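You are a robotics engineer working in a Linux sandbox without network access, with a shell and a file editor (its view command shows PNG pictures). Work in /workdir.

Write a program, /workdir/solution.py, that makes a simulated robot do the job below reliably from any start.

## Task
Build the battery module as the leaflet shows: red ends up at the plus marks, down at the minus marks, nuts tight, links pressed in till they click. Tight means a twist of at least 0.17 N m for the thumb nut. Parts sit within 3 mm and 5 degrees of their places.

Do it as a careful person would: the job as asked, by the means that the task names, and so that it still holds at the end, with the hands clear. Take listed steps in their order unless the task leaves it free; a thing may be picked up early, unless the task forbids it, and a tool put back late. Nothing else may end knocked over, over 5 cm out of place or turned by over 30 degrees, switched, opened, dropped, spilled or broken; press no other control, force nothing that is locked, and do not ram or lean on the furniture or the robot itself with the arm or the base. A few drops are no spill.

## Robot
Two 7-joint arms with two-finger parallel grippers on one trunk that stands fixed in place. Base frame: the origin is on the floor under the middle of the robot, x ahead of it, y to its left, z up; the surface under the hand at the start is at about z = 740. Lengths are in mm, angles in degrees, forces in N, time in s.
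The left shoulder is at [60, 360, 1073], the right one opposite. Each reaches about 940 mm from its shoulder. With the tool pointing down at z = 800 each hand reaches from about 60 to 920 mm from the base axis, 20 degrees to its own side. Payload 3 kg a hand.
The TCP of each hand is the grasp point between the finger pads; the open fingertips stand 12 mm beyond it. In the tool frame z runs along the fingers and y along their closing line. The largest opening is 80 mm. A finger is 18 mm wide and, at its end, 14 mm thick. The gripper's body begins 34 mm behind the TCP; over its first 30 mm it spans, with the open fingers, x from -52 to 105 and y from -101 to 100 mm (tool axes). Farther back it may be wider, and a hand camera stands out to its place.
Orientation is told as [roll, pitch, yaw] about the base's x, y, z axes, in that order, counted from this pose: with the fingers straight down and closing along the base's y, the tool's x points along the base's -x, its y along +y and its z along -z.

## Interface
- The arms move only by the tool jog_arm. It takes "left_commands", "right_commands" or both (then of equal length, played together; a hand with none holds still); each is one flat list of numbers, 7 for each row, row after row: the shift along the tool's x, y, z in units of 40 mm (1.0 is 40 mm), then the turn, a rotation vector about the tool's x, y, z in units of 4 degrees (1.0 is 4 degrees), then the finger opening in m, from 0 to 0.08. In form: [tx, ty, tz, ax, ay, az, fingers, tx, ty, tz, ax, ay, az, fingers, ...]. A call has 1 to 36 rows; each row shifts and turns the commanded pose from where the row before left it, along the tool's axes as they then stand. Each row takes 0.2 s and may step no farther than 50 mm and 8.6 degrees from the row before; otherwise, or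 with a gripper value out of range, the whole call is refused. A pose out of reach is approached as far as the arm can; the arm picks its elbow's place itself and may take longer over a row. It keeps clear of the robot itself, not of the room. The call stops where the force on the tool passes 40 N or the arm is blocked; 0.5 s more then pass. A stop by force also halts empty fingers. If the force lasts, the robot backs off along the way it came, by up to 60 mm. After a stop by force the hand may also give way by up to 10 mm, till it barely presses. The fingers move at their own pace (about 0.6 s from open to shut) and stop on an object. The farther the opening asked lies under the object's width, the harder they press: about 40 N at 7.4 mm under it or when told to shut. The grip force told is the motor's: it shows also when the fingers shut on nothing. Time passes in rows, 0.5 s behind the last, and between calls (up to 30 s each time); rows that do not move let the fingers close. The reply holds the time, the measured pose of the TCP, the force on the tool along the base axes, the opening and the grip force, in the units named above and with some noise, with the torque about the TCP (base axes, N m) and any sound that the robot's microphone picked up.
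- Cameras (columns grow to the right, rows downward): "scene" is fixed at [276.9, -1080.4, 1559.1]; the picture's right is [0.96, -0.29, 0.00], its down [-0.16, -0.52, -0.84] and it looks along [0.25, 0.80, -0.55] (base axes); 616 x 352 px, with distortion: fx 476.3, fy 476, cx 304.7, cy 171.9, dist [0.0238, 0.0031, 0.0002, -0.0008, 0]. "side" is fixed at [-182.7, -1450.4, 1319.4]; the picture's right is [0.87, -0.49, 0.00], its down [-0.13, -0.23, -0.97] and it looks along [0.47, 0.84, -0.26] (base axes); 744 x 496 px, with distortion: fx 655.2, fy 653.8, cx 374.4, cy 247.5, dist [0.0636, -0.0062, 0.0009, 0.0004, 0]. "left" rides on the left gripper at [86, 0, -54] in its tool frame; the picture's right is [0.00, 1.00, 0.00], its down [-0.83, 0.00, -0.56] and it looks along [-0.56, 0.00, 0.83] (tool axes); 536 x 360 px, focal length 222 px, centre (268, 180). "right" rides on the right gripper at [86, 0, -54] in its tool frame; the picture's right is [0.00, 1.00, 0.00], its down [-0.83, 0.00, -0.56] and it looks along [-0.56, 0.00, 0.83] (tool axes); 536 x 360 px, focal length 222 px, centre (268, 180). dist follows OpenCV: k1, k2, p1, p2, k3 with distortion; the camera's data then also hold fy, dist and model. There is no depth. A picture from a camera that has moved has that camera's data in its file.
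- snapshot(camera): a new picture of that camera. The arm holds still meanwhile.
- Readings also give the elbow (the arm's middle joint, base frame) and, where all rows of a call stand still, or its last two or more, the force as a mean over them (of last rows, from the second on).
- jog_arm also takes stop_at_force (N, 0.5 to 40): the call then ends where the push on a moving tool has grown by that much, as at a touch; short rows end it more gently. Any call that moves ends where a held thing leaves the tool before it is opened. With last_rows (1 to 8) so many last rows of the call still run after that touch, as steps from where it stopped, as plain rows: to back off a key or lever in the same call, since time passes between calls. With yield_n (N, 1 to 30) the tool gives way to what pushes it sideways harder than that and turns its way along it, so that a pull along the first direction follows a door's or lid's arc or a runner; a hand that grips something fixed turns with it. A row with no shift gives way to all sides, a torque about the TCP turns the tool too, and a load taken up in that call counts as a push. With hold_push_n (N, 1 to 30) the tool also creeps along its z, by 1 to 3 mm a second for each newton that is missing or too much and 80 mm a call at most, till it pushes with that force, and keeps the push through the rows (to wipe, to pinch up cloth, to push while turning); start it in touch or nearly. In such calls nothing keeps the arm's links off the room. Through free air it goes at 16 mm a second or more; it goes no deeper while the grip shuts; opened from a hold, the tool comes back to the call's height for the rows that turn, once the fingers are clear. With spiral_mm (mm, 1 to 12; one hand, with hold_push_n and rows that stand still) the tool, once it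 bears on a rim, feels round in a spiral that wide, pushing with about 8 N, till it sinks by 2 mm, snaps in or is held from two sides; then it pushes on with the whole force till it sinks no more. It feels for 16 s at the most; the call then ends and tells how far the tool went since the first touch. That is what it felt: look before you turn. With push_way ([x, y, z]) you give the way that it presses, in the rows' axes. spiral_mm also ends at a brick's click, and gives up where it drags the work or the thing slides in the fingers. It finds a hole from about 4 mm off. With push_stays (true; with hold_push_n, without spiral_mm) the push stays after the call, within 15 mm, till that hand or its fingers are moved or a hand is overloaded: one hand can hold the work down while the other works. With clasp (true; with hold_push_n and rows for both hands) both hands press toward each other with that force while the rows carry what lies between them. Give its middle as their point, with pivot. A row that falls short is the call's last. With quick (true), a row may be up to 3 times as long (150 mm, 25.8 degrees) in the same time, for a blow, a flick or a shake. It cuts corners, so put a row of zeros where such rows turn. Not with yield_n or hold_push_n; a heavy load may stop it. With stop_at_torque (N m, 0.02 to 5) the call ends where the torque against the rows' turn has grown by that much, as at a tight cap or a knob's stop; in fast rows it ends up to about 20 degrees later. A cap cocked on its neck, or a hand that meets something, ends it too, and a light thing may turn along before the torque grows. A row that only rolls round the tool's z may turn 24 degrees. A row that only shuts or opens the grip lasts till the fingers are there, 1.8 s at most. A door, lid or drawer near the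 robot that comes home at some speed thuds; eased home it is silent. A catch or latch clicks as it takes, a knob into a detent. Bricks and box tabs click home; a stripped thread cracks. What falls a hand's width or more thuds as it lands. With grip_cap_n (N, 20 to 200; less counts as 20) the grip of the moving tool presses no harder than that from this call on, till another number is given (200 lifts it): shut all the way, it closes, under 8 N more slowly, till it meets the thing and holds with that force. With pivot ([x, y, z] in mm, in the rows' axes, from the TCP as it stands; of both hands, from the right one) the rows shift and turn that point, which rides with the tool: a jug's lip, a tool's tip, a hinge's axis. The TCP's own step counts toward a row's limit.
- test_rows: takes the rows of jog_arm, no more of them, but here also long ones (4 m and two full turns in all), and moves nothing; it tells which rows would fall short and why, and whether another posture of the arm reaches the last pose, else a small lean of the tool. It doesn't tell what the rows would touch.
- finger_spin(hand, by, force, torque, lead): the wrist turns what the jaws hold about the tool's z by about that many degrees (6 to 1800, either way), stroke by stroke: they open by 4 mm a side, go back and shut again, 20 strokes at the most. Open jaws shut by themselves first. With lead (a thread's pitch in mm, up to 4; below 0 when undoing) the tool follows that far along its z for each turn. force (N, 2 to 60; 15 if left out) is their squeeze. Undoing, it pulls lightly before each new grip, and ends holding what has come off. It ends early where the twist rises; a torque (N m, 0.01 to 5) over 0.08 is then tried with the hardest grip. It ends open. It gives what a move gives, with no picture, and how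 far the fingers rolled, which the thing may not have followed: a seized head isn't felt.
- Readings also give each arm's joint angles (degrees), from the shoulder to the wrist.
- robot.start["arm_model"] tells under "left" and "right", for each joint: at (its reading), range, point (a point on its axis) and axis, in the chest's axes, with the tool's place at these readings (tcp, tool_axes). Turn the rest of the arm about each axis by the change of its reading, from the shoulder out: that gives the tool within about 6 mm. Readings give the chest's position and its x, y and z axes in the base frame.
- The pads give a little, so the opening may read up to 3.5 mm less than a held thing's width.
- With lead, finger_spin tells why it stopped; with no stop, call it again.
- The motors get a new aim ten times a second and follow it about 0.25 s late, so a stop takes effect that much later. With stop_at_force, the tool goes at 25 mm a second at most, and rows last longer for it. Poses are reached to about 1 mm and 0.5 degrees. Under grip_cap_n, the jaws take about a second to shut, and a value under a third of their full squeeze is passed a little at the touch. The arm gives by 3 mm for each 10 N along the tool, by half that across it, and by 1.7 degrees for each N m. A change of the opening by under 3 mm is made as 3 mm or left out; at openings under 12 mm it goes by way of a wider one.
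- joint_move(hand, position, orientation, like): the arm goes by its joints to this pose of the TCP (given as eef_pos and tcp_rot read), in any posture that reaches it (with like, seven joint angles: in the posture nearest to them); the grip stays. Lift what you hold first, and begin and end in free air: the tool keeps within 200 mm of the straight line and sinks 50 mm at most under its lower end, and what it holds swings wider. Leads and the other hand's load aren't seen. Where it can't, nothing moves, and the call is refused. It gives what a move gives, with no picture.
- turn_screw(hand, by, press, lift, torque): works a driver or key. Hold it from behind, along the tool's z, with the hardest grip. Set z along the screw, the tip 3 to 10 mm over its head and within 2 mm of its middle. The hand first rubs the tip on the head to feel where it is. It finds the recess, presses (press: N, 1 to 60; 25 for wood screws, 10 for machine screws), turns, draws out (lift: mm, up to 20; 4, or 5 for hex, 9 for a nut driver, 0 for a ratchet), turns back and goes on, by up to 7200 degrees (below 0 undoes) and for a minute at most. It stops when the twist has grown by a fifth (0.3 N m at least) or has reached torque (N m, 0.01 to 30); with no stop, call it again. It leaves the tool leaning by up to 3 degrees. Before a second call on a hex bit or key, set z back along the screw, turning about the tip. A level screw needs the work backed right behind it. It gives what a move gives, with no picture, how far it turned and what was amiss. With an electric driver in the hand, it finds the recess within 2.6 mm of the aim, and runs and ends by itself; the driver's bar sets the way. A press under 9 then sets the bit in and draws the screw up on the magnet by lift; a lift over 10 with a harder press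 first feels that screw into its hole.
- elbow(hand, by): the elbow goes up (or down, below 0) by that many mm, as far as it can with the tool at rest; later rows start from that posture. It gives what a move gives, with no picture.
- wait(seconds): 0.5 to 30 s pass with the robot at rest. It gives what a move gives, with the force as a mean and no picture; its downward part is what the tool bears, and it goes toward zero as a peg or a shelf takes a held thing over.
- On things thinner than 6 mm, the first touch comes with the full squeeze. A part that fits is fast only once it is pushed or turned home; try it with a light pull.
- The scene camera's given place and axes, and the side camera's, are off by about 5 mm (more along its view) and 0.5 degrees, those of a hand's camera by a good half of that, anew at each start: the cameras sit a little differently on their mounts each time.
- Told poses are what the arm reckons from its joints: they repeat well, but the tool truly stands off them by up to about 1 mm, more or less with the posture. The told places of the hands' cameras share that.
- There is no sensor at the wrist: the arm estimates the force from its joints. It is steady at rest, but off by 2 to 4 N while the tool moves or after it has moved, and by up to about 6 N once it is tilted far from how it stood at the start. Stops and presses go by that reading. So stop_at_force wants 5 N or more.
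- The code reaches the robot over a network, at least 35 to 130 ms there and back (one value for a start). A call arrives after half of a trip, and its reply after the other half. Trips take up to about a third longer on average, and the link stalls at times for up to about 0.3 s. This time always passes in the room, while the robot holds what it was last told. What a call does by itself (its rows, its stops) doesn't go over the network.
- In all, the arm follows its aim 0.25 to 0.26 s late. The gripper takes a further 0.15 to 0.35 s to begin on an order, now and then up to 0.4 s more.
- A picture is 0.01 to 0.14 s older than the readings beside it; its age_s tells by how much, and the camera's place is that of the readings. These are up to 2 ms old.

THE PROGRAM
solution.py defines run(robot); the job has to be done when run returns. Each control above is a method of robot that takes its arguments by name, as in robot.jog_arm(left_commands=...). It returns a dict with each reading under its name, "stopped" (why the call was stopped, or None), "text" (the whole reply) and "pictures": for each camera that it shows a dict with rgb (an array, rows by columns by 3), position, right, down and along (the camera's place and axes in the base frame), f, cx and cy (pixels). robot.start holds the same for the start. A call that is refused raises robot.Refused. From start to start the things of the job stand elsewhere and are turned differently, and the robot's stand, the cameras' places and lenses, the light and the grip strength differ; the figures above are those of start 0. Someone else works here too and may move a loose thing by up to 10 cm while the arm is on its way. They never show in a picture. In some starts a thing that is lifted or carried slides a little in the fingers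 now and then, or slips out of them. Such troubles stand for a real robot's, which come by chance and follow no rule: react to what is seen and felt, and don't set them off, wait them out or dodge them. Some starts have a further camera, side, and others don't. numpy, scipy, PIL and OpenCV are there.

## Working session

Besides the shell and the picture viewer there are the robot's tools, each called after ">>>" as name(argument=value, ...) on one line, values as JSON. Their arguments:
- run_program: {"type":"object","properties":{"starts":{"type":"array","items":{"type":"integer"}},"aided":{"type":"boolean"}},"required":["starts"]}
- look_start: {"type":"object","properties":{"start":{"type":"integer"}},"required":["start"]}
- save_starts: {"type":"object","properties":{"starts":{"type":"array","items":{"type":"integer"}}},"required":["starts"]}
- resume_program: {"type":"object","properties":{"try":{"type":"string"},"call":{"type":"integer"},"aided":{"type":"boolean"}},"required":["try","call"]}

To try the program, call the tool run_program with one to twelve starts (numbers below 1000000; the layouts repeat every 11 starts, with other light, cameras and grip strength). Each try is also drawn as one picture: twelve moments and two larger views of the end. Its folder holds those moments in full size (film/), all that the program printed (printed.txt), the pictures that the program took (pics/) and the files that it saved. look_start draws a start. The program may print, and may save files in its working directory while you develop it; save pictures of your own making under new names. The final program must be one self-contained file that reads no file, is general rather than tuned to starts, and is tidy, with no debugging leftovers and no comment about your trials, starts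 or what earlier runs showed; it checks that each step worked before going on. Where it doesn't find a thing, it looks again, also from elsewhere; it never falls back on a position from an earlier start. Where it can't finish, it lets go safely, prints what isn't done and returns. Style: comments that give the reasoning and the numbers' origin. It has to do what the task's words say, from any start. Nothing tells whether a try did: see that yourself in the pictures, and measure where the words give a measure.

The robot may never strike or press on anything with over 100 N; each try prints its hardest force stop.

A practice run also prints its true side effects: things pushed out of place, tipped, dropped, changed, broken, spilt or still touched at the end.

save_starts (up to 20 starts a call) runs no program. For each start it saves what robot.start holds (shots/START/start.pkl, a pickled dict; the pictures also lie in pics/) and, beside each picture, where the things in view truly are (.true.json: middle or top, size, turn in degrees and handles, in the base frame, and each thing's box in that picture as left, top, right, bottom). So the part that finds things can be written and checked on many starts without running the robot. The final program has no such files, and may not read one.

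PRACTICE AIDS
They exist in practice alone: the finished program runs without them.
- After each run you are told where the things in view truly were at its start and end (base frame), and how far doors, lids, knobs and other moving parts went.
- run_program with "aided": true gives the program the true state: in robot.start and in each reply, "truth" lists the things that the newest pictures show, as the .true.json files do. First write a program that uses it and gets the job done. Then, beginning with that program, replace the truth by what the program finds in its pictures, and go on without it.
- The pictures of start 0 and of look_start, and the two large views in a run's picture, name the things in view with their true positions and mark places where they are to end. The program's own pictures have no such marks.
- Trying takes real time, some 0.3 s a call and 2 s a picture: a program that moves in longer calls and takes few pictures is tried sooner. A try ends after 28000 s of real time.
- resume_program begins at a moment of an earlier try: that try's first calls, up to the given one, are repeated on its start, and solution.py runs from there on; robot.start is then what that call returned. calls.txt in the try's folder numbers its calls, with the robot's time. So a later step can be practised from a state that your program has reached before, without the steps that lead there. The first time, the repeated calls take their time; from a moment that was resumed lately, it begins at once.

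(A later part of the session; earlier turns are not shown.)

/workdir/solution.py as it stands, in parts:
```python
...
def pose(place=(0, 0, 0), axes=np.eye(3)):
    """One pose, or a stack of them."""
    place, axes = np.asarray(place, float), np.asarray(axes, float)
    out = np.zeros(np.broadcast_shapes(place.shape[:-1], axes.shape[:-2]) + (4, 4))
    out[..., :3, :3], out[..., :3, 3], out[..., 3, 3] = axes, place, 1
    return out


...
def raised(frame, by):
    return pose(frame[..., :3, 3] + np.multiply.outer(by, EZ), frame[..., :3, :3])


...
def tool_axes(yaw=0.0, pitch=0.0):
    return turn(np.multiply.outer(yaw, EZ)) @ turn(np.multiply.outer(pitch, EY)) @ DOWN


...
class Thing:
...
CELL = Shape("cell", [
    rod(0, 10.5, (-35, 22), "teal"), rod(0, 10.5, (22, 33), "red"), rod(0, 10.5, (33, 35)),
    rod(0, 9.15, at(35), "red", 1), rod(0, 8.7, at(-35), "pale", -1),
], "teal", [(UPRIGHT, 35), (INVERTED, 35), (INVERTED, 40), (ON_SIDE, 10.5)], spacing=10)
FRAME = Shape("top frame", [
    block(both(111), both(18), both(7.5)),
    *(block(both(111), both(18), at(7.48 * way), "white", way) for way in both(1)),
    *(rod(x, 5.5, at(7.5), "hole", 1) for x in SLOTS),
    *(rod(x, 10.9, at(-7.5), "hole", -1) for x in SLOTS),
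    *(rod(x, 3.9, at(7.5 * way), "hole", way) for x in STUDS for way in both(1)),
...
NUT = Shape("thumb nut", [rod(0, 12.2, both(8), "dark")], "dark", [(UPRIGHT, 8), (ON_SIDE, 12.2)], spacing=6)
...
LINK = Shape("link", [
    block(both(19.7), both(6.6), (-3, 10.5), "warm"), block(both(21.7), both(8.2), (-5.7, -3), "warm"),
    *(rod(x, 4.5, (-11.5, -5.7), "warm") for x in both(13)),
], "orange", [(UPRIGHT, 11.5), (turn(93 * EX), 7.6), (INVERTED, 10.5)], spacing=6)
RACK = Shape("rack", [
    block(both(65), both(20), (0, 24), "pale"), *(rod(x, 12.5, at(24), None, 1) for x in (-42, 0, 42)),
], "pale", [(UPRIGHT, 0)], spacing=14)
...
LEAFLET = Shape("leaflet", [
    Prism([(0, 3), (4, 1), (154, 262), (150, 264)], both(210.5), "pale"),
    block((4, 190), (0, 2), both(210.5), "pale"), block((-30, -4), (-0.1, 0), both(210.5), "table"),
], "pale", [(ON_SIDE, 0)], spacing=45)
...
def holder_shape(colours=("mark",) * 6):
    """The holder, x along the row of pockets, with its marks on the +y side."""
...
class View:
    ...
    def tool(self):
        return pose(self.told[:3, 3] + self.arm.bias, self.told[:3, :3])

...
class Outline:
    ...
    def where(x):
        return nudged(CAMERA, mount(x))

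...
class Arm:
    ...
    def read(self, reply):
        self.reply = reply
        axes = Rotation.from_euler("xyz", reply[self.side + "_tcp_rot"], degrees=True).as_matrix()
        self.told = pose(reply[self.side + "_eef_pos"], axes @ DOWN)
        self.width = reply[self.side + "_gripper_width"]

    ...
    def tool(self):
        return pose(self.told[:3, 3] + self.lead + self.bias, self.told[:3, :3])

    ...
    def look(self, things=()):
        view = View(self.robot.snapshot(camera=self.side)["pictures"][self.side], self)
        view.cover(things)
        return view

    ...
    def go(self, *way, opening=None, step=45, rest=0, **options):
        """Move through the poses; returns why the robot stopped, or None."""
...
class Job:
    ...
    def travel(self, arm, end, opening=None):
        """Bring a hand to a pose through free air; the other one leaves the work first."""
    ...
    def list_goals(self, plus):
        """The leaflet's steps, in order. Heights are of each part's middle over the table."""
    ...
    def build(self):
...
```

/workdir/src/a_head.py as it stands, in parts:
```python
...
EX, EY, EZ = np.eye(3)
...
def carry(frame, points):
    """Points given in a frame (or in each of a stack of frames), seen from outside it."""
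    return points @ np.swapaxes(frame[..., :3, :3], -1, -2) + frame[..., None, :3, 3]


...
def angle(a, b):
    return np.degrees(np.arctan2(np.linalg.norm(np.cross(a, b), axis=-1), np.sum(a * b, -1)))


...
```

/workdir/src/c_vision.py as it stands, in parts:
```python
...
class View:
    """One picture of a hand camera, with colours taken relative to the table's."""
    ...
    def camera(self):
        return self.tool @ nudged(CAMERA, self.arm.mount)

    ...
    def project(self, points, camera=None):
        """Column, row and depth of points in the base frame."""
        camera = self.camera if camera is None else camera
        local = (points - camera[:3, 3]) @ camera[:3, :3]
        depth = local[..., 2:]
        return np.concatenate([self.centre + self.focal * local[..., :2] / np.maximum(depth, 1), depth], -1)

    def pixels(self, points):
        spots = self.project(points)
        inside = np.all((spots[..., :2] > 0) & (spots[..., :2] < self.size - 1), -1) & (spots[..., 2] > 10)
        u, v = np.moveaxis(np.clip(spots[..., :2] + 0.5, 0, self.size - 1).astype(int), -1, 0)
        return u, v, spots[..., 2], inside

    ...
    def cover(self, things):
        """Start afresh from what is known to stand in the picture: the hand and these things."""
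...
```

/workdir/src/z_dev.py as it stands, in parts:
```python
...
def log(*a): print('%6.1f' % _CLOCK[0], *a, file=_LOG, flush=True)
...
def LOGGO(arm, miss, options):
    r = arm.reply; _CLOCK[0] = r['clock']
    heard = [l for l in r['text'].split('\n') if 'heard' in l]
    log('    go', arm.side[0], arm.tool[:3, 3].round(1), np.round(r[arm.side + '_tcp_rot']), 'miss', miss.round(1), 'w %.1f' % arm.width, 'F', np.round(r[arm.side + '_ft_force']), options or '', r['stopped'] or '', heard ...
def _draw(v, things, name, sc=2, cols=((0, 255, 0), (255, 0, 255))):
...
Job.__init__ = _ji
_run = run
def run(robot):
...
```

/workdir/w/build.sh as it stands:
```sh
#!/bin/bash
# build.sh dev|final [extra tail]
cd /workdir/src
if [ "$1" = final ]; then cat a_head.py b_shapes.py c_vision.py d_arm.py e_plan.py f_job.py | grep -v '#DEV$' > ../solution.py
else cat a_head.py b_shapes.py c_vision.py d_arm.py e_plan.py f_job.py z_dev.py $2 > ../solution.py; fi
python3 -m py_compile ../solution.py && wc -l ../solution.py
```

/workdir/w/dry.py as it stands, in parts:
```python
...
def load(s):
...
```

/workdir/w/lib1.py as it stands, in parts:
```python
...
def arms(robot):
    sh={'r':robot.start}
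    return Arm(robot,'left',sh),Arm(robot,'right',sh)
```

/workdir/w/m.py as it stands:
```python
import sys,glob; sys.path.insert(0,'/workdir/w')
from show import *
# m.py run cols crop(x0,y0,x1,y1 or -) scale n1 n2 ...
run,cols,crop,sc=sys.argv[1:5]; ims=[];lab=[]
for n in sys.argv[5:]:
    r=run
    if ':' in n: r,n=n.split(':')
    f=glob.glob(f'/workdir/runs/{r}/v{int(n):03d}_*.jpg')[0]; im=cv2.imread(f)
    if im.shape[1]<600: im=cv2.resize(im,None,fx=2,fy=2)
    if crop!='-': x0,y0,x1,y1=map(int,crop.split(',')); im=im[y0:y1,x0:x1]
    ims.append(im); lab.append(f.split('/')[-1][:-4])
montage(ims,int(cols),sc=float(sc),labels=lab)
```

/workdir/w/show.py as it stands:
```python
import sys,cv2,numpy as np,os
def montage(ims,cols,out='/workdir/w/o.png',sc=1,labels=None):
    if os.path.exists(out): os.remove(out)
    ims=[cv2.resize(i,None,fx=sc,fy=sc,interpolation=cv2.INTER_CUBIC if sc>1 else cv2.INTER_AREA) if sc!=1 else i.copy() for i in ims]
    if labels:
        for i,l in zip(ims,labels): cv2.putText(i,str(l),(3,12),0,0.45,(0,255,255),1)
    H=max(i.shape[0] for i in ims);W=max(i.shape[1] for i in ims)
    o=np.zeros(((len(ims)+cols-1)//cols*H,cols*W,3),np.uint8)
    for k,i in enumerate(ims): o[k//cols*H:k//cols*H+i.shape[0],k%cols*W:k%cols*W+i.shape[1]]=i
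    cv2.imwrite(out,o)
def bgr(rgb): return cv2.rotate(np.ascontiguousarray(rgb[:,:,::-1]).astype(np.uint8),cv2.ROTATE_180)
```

View /workdir/w/o.png

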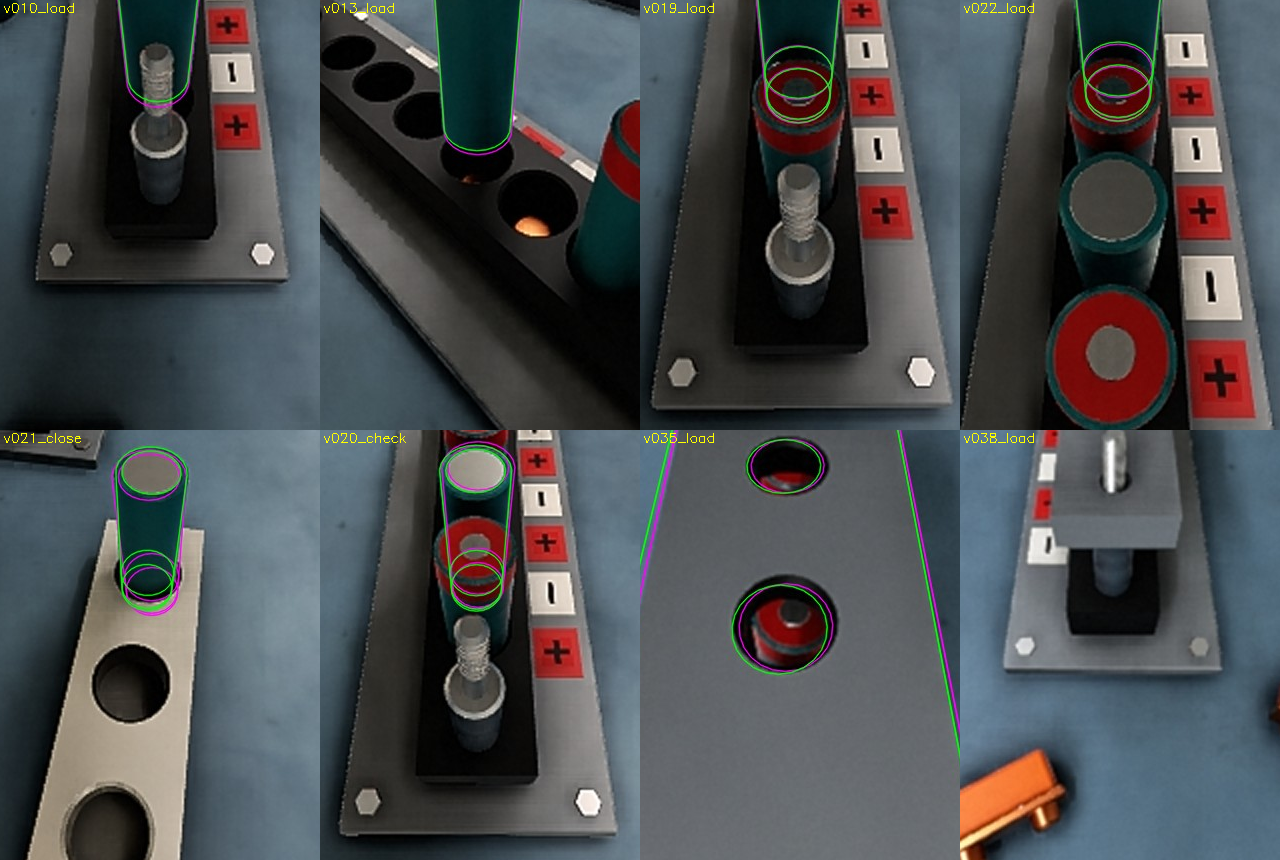

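```bash
cd /workdir; tail -8 runs/010_start9/calls.txt | cut -c1-200; grep -c . runs/010_start9/calls.txt; awk '{print $2,$3,$4}' runs/010_start0/calls.txt | sed 's/[0-9.]* s//' | awk '{print $1,$2}' | cut -c1-12 | sort | uniq -c | sort -rn | head -5; grep -a test_rows runs/010_start0/log.txt | cut -c1-330 | awk 'NR%40==1' | head -14;  grep -a -B6 "TROUBLE the left" runs/010_start0/log.txt | cut -c1-250
```

```text
187 258.1 s jog_arm
188 259.5 s jog_arm
189 262.6 s jog_arm
190 262.7 s snapshot
191 263.7 s jog_arm
192 264.6 s jog_arm
193 265.6 s jog_arm
194 267.6 s jog_arm
194
    492 test_rows 
    251 jog_arm 
     78 snapshot 
  72.5    test_rows right hand would fall short: row 2, 3, 4, 5, 6 (row 2: the arm would meet the other arm; short by 282.0 mm and 28.0 degrees; no clear posture reaches the last pose from here)
 172.9    test_rows left hand would fall short: row 4, 5, 6 (row 4: the arm would meet the other arm; short by 24.0 mm and 7.0 degrees; no clear posture reaches the last pose from here)
 254.0    test_rows right hand would fall short: row 1, 2, 3, 4, 5, 6 (row 1: the arm would meet the other arm; short by 243.0 mm and 13.0 degrees; no clear posture reaches the last pose from here; it does with the tool turned by [11.0, 11.0, 0.0] degrees about the base axes)
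 254.0    test_rows right hand would fall short: row 2, 3, 4, 5, 6, 7, 8, 9 (row 2: the arm would meet the other arm; short by 303.0 mm and 26.0 degrees; no clear posture reaches the last pose from here)
 265.4    test_rows right hand would fall short: row 4, 5, 6, 7, 8, 9, 10 (row 4: the arm would meet the other arm; short by 14.0 mm and 4.0 degrees; another posture of the arm reaches the last pose)
 312.5    test_rows right hand would fall short: row 4, 5, 6 (row 4: the arm would meet the other arm; short by 189.0 mm and 30.0 degrees; no clear posture reaches the last pose from here; it does with the tool turned by [15.0, 0.0, 0.0] degrees about the base axes)
 312.5    test_rows right hand would fall short: row 4, 5, 6 (row 4: the arm would meet the other arm; short by 38.0 mm and 0.0 degrees; no clear posture reaches the last pose from here; it does with the tool turned by [30.0, 0.0, -1.0] degrees about the base axes)
 312.5    test_rows right hand would fall short: row 6, 7, 8, 9, 10, 11 (row 6: the arm would meet the other arm; short by 27.0 mm and 14.0 degrees; no clear posture reaches the last pose from here; it does with the tool turned by [29.0, 8.0, -1.0] degrees about the base axes)
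 312.5    test_rows right hand would fall short: row 6, 7, 8, 9 (row 6: the arm would meet the other arm; short by 83.0 mm and 30.0 degrees; no clear posture reaches the last pose from here; it does with the tool turned by [26.0, -14.0, 5.0] degrees about the base axes)
 312.5    test_rows right hand would fall short: row 8, 9, 10, 11, 12, 13, 14 (row 8: the arm would meet the other arm; short by 35.0 mm and 24.0 degrees; no clear posture reaches the last pose from here; it does with the tool turned by [29.0, 8.0, -1.0] degrees about the base axes)
 312.5    test_rows right hand would fall short: row 5, 6, 7 (row 5: the arm would meet the other arm; short by 40.0 mm and 0.0 degrees; no clear posture reaches the last pose from here)
 312.5    test_rows right hand would fall short: row 10, 11, 12, 13 (row 10: the arm would meet the other arm; short by 49.0 mm and 18.0 degrees; no clear posture reaches the last pose from here)
left_gripper_width: 20.5
left_finger_force: 40.3
left_joint angles: [21.5, 61.9, 18.4, 61.3, -28.0, 61.5, -74.1]

 115.9     go l [720.7 -34.1 816.3] [  -0.    8. -119.] miss [ 0.1  0.1  0.1 -0.1  0.   0. ] w 29.4 F [-2. -2. -1.]   
 116.9     go l [718.9 -32.3 830.2] [  -1.    9. -119.] miss [-1.8  1.8 -6.   0.6  0.3 -0. ] w 29.4 F [-1.  0. -2.]   
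 116.9 TROUBLE the left arm did not get through: out of reach
```

```bash
cd /workdir; python3 - <<'E'
p='src/z_dev.py'; s=open(p).read()
a=s.index('_run = run')
s=s[:a]+'''def _state(job):
    f = lambda L: [(t.shape.name, t.pose) for t in L]
    return dict(arms=[(a.mount, a.bias, a.lead, a.table_colour, a.aim, a.opening, a.grasp) for a in job.arms], holder=job.holder and job.holder.pose,
                scenery=f(job.scenery), built=f(job.built), loose=f(job.loose), held=[a.part and a.part.shape.name for a in job.arms], goals=len(job.goals))
def _restore(job, st):
    SH = {s.name: s for s in (CELL, FRAME, NUT, LINK, RACK, LEAFLET)}
    f = lambda L: [Thing(SH[n], p) for n, p in L]
    for a, v, h in zip(job.arms, st['arms'], st.get('held', [None, None])):
        a.mount, a.bias, a.lead, a.table_colour, a.aim, a.opening, a.grasp = v
        if h: a.part = Thing(SH[h], a.tool @ np.linalg.inv(a.grasp))
    plus = np.array([0, 1, 0, 1, 0, 1], bool)
    job.holder = Thing(holder_shape(np.where(plus, 'red', 'white')), st['holder'])
    job.scenery, job.built, job.loose = f(st['scenery']), f(st['built']), f(st['loose'])
    job.list_goals(plus); job.goals = job.goals[len(job.built):]
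_STATES = {}; _CALLS = [0]
def MARK():
    _STATES[_CALLS[0]] = _state(_JOB[0]); pickle.dump(_STATES, open('states.pkl', 'wb')); log('MARK call', _CALLS[0])
class _Proxy:
    def __init__(self, r): self._r = r; self.start = r.start; self.Refused = r.Refused
    def __getattr__(self, name):
        def call(**k):
            _CALLS[0] += 1
            if _CALLS[0] > LIMIT: raise SystemExit
            r = getattr(self._r, name)(**k)
            if name not in ('jog_arm', 'snapshot', 'test_rows') or 'hold_push_n' in k or 'fell short' in r['text'] or 'short by' in r['text'] and name == 'jog_arm':
                _CLOCK[0] = r.get('clock', _CLOCK[0]); log('    TEXT', name, short(r))
            return r
        return call
def short(r): return ' | '.join(l for l in r['text'].split('\\n') if not l.startswith(('left_', 'right_', 'chest', 'clock')))
LIMIT = 900
RESUME = None
_run = run
def run(robot):
    t = time.time(); robot = _Proxy(robot)
    try:
        if RESUME:
            import base64
            _CALLS[0] = RESUME[0]
            job = Job(robot); _restore(job, pickle.loads(base64.b64decode(RESUME[1])))
            resumed(job)
        else: _run(robot)
    except SystemExit: log('EXIT')
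    except Exception: log(traceback.format_exc()); print(traceback.format_exc()[-400:])
    MARK()
    log('wall %.0f cpu %.0f' % (time.time() - t, time.process_time()))
def resumed(job): job.work()
'''
s=s.replace("""    log('    go',""","""    if np.linalg.norm(miss[:3]) > 2.5 and not r['stopped'] and not options: log('    MISS', short(r), r[arm.side + '_joint angles'])
    log('    go',""").replace("r['stopped'] or '', heard","(r['stopped'] or '')[:70], heard")
open(p,'w').write(s)
E
cat > w/res.py <<'E'
# res.py run call [tail.py]  -> builds solution.py for resume
import sys,pickle,base64,os,subprocess
run,call=sys.argv[1],int(sys.argv[2])
d=f'/workdir/runs/{run}/'
if os.path.exists(d+'states.pkl'):
    S=pickle.load(open(d+'states.pkl','rb')); st=S[call]
else: st=pickle.load(open(d+'state.pkl','rb'))
t=f'\nRESUME=({call},{base64.b64encode(pickle.dumps(st))!r})\nLIMIT={call}+700\n'+(open(sys.argv[3]).read() if len(sys.argv)>3 else '')
open('/workdir/w/tail.py','w').write(t)
subprocess.run(['/workdir/w/build.sh','dev','/workdir/w/tail.py'])
E
cat > w/x1.py <<'E'
def resumed(job):
    arm=job.arms[1]; robot=job.robot
    def show(tag,r):
        arm.read(r); log(tag,arm.tool[:3,3],r['right_tcp_rot'],r['right_gripper_width'],r['right_ft_force'],r['right_moment'],r['right_joint angles'])
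    def snap(): _draw(arm.look(),[],'x')
    snap()
    show('spin',robot.finger_spin(hand='right',by=360,force=15,torque=0.22,lead=1.0)); snap()
    show('spin',robot.finger_spin(hand='right',by=720,force=15,torque=0.22,lead=1.0)); snap()
    for i in range(3):
        r=robot.finger_spin(hand='right',by=1800,force=15,torque=0.22,lead=1.0); show('spin',r); snap()
        if 'twist' in short(r): break
    arm.aim=arm.tool; arm.opening=arm.width
    arm.go(raised(arm.aim,25),rest=1); snap()
    job.travel(arm,pose(job.holder.place+[-40,-98,140],tool_axes(0,-25)),80); snap()
E
python3 w/res.py 010_start9 194 w/x1.py
```

```text
1428 ../solution.py
```

>>> resume_program(try="010_start9", call=194, aided=true)

```text
start 9: the program ran to its end; ended at 429 s after 13 calls; force stops 0; side effects: none; picture: runs/011_start9/film.png
truly, at the start (base frame, mm): lithium cell middle [753.0, -6.0, 775.0], turned -2.0 degrees; lithium cell middle [584.0, 77.0, 775.0], turned 101.0 degrees; lithium cell middle [590.0, 193.0, 780.0], turned -90.0 degrees; lithium cell middle [700.0, 277.0, 780.0], turned -90.0 degrees; lithium cell middle [414.0, 210.0, 775.0], turned -47.0 degrees; lithium cell middle [700.0, 193.0, 780.0], turned -90.0 degrees; top frame middle [486.0, -19.0, 747.0], turned 104.0 degrees; thumb nut middle [447.0, -174.0, 748.0], turned -41.0 degrees; thumb nut middle [757.0, -336.0, 748.0], turned -152.0 degrees; cell link middle [595.0, -256.0, 748.0], turned 54.0 degrees; cell link middle [632.0, -174.0, 748.0], turned -153.0 degrees; cell link middle [754.0, -146.0, 748.0], turned 156.0 degrees
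truly, at the end (base frame, mm): lithium cell middle [670.0, 14.0, 789.0], turned -73.0 degrees; lithium cell middle [670.0, 66.0, 789.0], turned 125.0 degrees; lithium cell middle [670.0, -13.0, 789.0], turned -93.0 degrees; lithium cell middle [670.0, -65.0, 789.0], turned -98.0 degrees; lithium cell middle [670.0, -38.0, 789.0], turned -40.0 degrees; lithium cell middle [670.0, 39.0, 789.0], turned -41.0 degrees; top frame middle [670.0, 0.0, 823.0], turned 90.0 degrees; thumb nut middle [447.0, -174.0, 748.0], turned -41.0 degrees; thumb nut middle [670.0, -98.0, 839.0], turned -175.0 degrees; cell link middle [595.0, -256.0, 748.0], turned 54.0 degrees; cell link middle [632.0, -174.0, 748.0], turned -153.0 degrees; cell link middle [754.0, -146.0, 748.0], turned 156.0 degrees; leaflet middle [922.0, -82.0, 873.0], turned -98.0 degrees
```

```bash
cd /workdir; cut -c1-420 runs/011_start9/log.txt; ls runs/011_start9; python3 w/m.py 011_start9 3 330,100,760,560 1 1 2 3 4 5 6
```

```text
 286.9     TEXT finger_spin fingers rolled: 360.0 | strokes: 3
 286.9 spin [669.74 -97.1  848.87] [0.4, 0.0, -90.4] 38.4 [0.2, 0.2, 0.5] [-0.15, 0.08, 0.11] [32.8, 36.6, -10.5, 100.8, 8.9, 43.1, 108.2]
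 337.6     TEXT finger_spin fingers rolled: 720.0 | strokes: 5
 337.6 spin [669.94 -96.5  845.77] [0.5, -0.4, -91.0] 37.8 [-0.8, -0.2, 0.0] [-0.01, -0.05, 0.12] [35.6, 37.3, -13.4, 100.6, 11.0, 43.2, 107.8]
 399.2     TEXT finger_spin fingers rolled: 910.0 | strokes: 6
 399.2 spin [670.04 -96.6  842.37] [-0.2, -0.1, -101.6] 37.8 [-1.0, -1.1, 0.1] [-0.06, -0.09, 0.05] [37.6, 38.2, -15.9, 99.9, 14.1, 44.0, 116.2]
 425.4     TEXT finger_spin fingers rolled: 150.0 | strokes: 3 | stopped: the twist at the wrist rose to the torque asked for
 425.4 spin [670.24 -97.4  842.17] [0.0, 0.2, -40.1] 37.8 [-2.2, 0.0, -0.2] [-0.09, -0.14, -0.06] [27.2, 37.0, -4.4, 100.4, 4.1, 42.9, 60.7]
 426.4     go r [669.8 -97.6 867.3] [  0.   0. -40.] miss [-0.4 -0.2  0.1 -0.1 -0.1 -0. ] w 37.8 F [-1.  0.  0.]   
 428.6     go r [629.8 -96.6 880.2] [  0. -25.   0.] miss [-0.2  0.2  0.2  0.2  0.   0.4] w 79.8 F [ 1. -3.  0.]   
 428.6 MARK call 207
 428.6 wall 244 cpu 1
calls.txt
film
film.png
log.txt
pics
printed.txt
solution.py
states.pkl
v001_x.jpg
v002_x.jpg
v003_x.jpg
v004_x.jpg
v005_x.jpg
v006_x.jpg
v007_x.jpg
```

View /workdir/w/o.png

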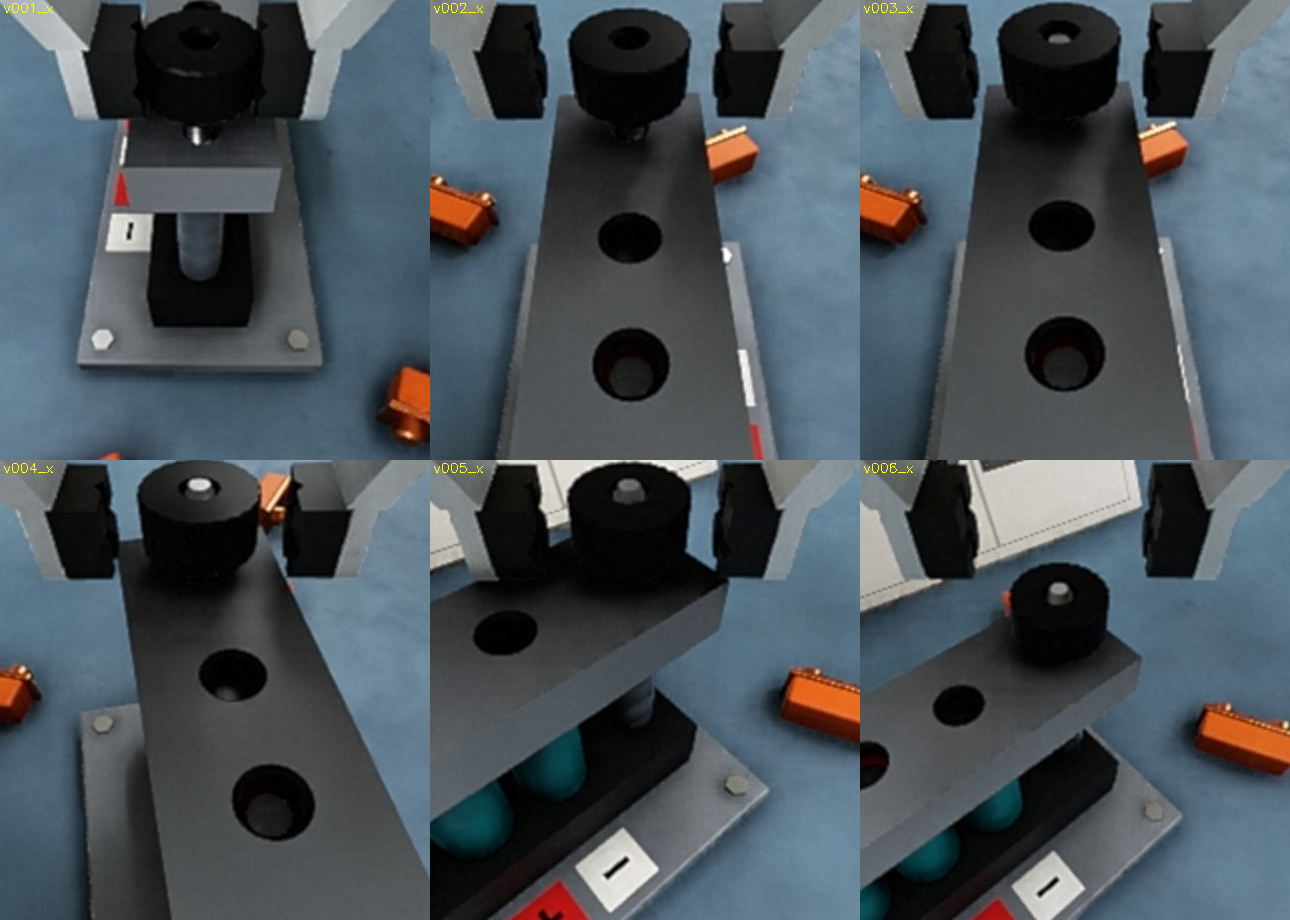

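```bash
cd /workdir; export OMP_NUM_THREADS=1 OPENBLAS_NUM_THREADS=1
cat > w/d.py <<'E'
import sys,time,pickle,glob
sys.path.insert(0,'/workdir/w'); from show import *
exec(''.join(open('/workdir/src/'+f).read() for f in ('a_head.py','b_shapes.py','c_vision.py')))
np.set_printoptions(precision=2,suppress=True,linewidth=190)
DBG=lambda *a:0
SH={s.name:s for s in (CELL,FRAME,NUT,LINK,RACK,LEAFLET,holder_shape(('white','red')*3))}
class FArm:
    def __init__(s,d): s.side=d['side']; s.width=d['width']; s.mount=d['mount']; s.bias=d['bias']; s.table_colour=d['table']; s.told=np.eye(4)
def getd(f):
    d=pickle.load(open(f,'rb')); d['file']=f; d['view']=v=View(d['pic'],FArm(d))
    d['others']=[Thing(SH[n],p) for n,p in d['things'] if 'before' not in d or n!=d['shape'] or np.linalg.norm(p[:3,3]-d['before'][:3,3])>12]
    v.cover(d['others']); return d
def alld(pat,kind=None,shape=None):
    for f in sorted(glob.glob(f'/workdir/runs/{pat}/d*.pkl')):
        d=pickle.load(open(f,'rb'))
        if (kind is None or d['kind'] in kind) and (shape is None or d.get('shape')==shape): yield getd(f)
def draw(v,things,sc=2,crop=None):
    im=cv2.resize(np.ascontiguousarray(v.rgb[:,:,::-1]).astype(np.uint8),None,fx=sc,fy=sc,interpolation=cv2.INTER_CUBIC)
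    im=(255*(im/255.)**0.6).astype(np.uint8)
    for t,col in zip(things,[(0,255,0),(255,0,255),(0,255,255)]*20):
        eye=np.linalg.inv(t.pose)@v.camera
        for p in t.shape.prisms:
            q=v.project(carry(t.pose,p.corners))
            if q[:,2].min()<10 or p.facing*(eye[2,3]-p.z[0])<0: continue
            h=cv2.convexHull(((q[:,:2]+.5)*sc-.5).astype(np.float32))
            cv2.polylines(im,[np.round(h*16).astype(np.int32)],True,col,1,cv2.LINE_AA,4)
    if crop is not None:
        c,r=crop; q=(v.project(np.array(c))[:2]*sc).astype(int); im=cv2.copyMakeBorder(im,r,r,r,r,0); im=im[max(q[1],0):q[1]+2*r,max(q[0],0):q[0]+2*r]
    return cv2.rotate(im,cv2.ROTATE_180)
E
cat > w/t.py <<'E'
exec(open('/workdir/w/d.py').read())
ims=[];lab=[]
for d in alld('010_*',('close','load'),'thumb nut'):
    ims.append(draw(d['view'],[Thing(NUT,d['after']),Thing(NUT,d['before'])],3,(d['before'][:3,3],105))); lab.append(d['file'][-15:-4]+d['kind'][0])
montage(ims[:24],6,labels=lab)
E
python3 w/t.py; grep -a "close#.*nut\|move.*nut" runs/010_start[04]/log.txt | cut -c16-190 | head -30
```

```text
/log.txt: 403.6   close#40 thumb nut q 0.73 [ 813.4 -241.8  748. ] tilt 0.5 yaw -19.1 moved [-0.9  0.5  0. ]
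/log.txt: 403.6   move right thumb nut pick [ 813.4 -241.8  755.4] lean 9 yaw 146 open 40.4 -> table [ 580.  -200.1  755.4] lean 9 yaw 90
/log.txt: 422.0   close#42 thumb nut q 0.72 [ 580.9 -200.3  742.3] tilt 15.2 yaw 38.2 moved [ 0.3 -0.2 -5. ]
/log.txt: 422.0   move right thumb nut pick [ 580.9 -200.3  754. ] lean 0 yaw 41 open 40.4 -> table [ 577.3 -201.5  759.3] lean 15 yaw 30
/log.txt: 424.7   close#43 thumb nut q 0.76 [ 585.8 -203.1  742.7] tilt 12.8 yaw 13.2 moved [ 4.9 -2.8  0.4]
/log.txt: 424.7   move right thumb nut pick [ 586.2 -203.6  754.5] lean 5 yaw 42 open 40.4 -> table [ 580.  -202.5  759.5] lean 9 yaw 90
/log.txt: 441.8   close#45 thumb nut q 0.80 [ 580.8 -206.5  747.8] tilt 0.7 yaw 95.1 moved [ 0.8 -6.3  0.5]
/log.txt: 441.8   move right thumb nut pick [ 580.7 -206.5  754.1] lean 1 yaw 95 open 40.4 -> table [ 580.  -200.   754.3] lean 0 yaw 90
/log.txt: 456.9   close#47 thumb nut q 0.78 [ 580.3 -205.7  748. ] tilt 0.5 yaw 100.5 moved [ 0.  -5.9  0.7]
/log.txt: 456.9   move right thumb nut pick [ 580.4 -205.6  754.1] lean 1 yaw 85 open 40.4 -> table [ 580.  -200.   754.1] lean 0 yaw 90
/log.txt: 472.4   close#49 thumb nut q 0.72 [ 580.9 -199.2  742.1] tilt 15.3 yaw 70.6 moved [ 0.5  0.5 -5.3]
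/log.txt: 472.4   move right thumb nut pick [ 581.6 -199.6  753.9] lean 4 yaw 56 open 40.4 -> table [ 580.  -203.   759.5] lean 15 yaw 90
/log.txt: 476.1   close#50 thumb nut q 0.76 [ 584.3 -200.9  743.1] tilt 13.4 yaw 50.8 moved [ 3.3 -1.8  1. ]
/log.txt: 476.1   move right thumb nut pick [ 583.9 -200.4  753.9] lean 4 yaw 52 open 40.4 -> table [ 578.9 -201.9  758.6] lean 12 yaw 60
/log.txt: 507.8   close#57 thumb nut q 0.75 [ 587.6 -206.9  743.4] tilt 14.2 yaw 24.4 moved [ 6.5 -0.2 -4.7]
/log.txt: 507.8   move right thumb nut pick [ 587.7 -206.1  754.3] lean 6 yaw 18 open 40.4 -> table [ 580.  -202.4  758.7] lean 9 yaw 90
/log.txt: 509.9   close#58 thumb nut q 0.76 [ 586.7 -204.3  742.1] tilt 16.5 yaw 51.1 moved [-0.9  2.5 -1.3]
/log.txt: 509.9   move right thumb nut pick [ 586.1 -202.8  753.7] lean 8 yaw 20 open 40.4 -> table [ 580.  -202.9  759.4] lean 15 yaw 90
/log.txt: 543.0   close#65 thumb nut q 0.75 [ 581.4 -206.6  748.2] tilt 0.4 yaw -11.3 moved [0.5 0.3 0.2]
/log.txt: 543.0   move right thumb nut pick [ 581.3 -206.6  754.2] lean 0 yaw 4 open 40.4 -> table [ 580. -200.  754.] lean 0 yaw 90
/log.txt: 561.0   close#67 thumb nut q 0.74 [ 579.7 -201.7  743.2] tilt 14.0 yaw 48.3 moved [-0.2 -1.4 -4. ]
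/log.txt: 561.0   move right thumb nut pick [ 579.  -201.6  753.8] lean 4 yaw 101 open 40.4 -> table [ 580.  -202.2  758.4] lean 12 yaw 90
/log.txt: 596.0   close#74 thumb nut q 0.75 [ 587.  -208.5  742.8] tilt 13.8 yaw -137.2 moved [ 7.  -0.2 -5.2]
/log.txt: 596.0   move right thumb nut pick [ 587.  -207.   754.7] lean 9 yaw 1 open 40.4 -> table [ 580.  -202.5  759.7] lean 6 yaw 90
/log.txt: 282.6   close#37 thumb nut q 0.75 [ 765.8 -211.4  742.6] tilt 13.4 yaw 43.5 moved [-0.9  6.7 -5.4]
/log.txt: 282.6   move right thumb nut pick [ 765.  -211.5  754.2] lean 5 yaw 114 open 40.4 -> table [ 540.  -162.4  759.5] lean 9 yaw 90
/log.txt: 299.4   close#39 thumb nut q 0.74 [ 540.4 -159.1  742.5] tilt 12.8 yaw -15.2 moved [ 0.7  1.4 -3.9]
/log.txt: 299.4   move right thumb nut pick [ 541.1 -159.2  754.5] lean 5 yaw 82 open 40.4 -> table [ 540.  -162.6  759.7] lean 9 yaw 90
/log.txt: 314.2   close#41 thumb nut q 0.78 [ 540.2 -166.9  748. ] tilt 0.2 yaw 147.0 moved [ 0.3 -6.5  1. ]
/log.txt: 314.2   move right thumb nut pick [ 540.2 -166.8  754. ] lean 0 yaw 87 open 40.4 -> right thumb nut [669.8 -98.1 841.3] lean 0 yaw 90
```

View /workdir/w/o.png

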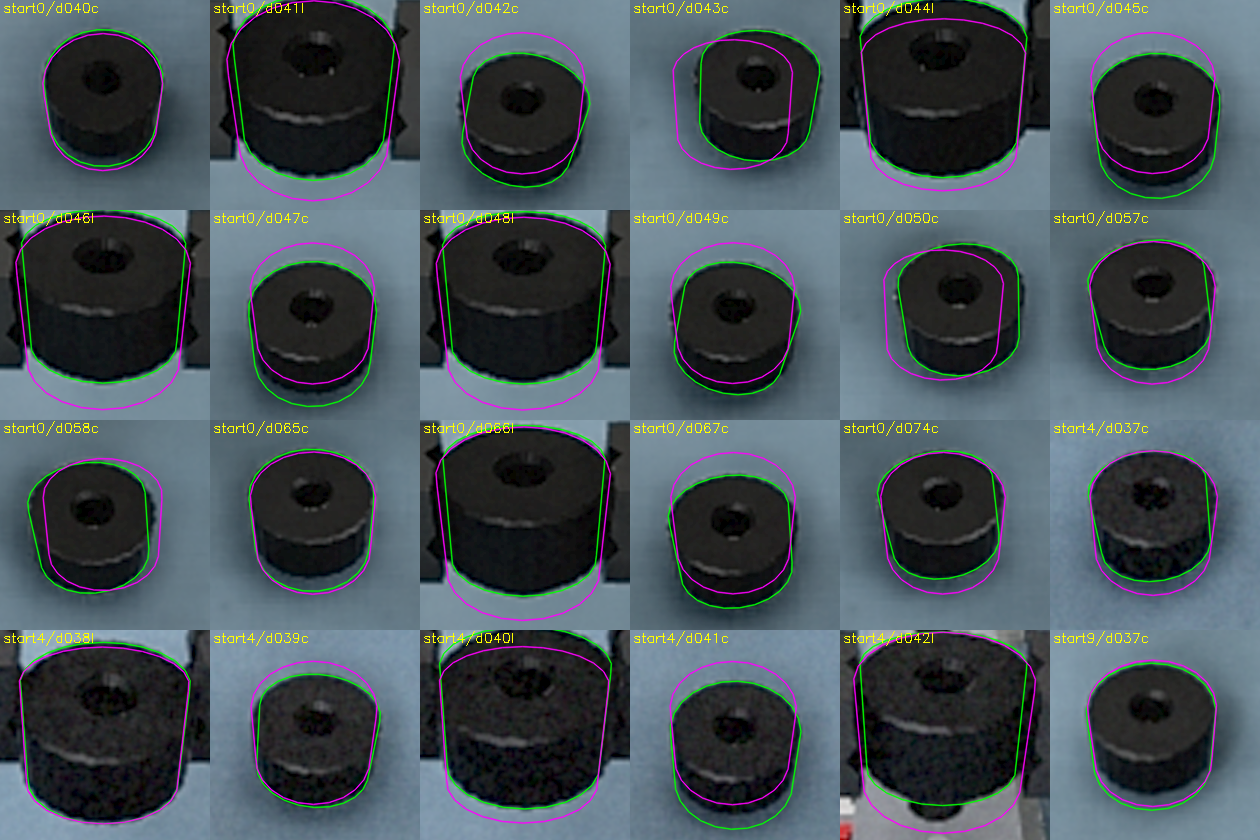

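```bash
cd /workdir; export OMP_NUM_THREADS=1 OPENBLAS_NUM_THREADS=1; ls runs/011_start9/pics | tail -4; python3 - <<'E'
exec(open('/workdir/w/d.py').read())
ims=[]
def g(im): return (255*(im/255.)**0.45).astype(np.uint8)
im=cv2.imread('runs/011_start9/v007_x.jpg'); ims.append(cv2.resize(g(im[200:440,400:680]),None,fx=2,fy=2,interpolation=cv2.INTER_CUBIC))
im=cv2.imread('runs/011_start9/v002_x.jpg'); ims.append(cv2.resize(g(im[80:320,400:680]),None,fx=2,fy=2,interpolation=cv2.INTER_CUBIC))
# far, grazing views of nuts
c=[]
for d in alld('010_start9',('survey',)):
    v=d['view']
    for t in d['others']:
        if t.shape is NUT and v.pixels(t.place)[3]:
            r=t.place-v.camera[:3,3]; c.append((angle(r,-EZ),np.linalg.norm(r),d,t))
c.sort(key=lambda x:-x[0]); print([(round(a),round(b)) for a,b,_,_ in c])
for d in alld('010_start*',('check','load','close')):
    v=d['view']
    for t in d['others']:
        if t.shape is NUT and v.pixels(t.place)[3]:
            r=t.place-v.camera[:3,3]
            if angle(r,-EZ)>52 and np.linalg.norm(r)<300: ims.append(draw(v,[],10,(t.place,130)))
print(len(ims)); montage(ims[:2],2); a=cv2.imread('w/o.png'); montage(ims[2:10] or ims[:1],4); b=cv2.imread('w/o.png'); montage([a,b],1)
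E
```

```text
241_right.json
241_right.png
243_right.json
243_right.png
[(45, 422), (45, 422), (43, 432), (43, 432), (34, 483), (27, 349), (27, 350), (14, 306), (14, 305)]
12
```

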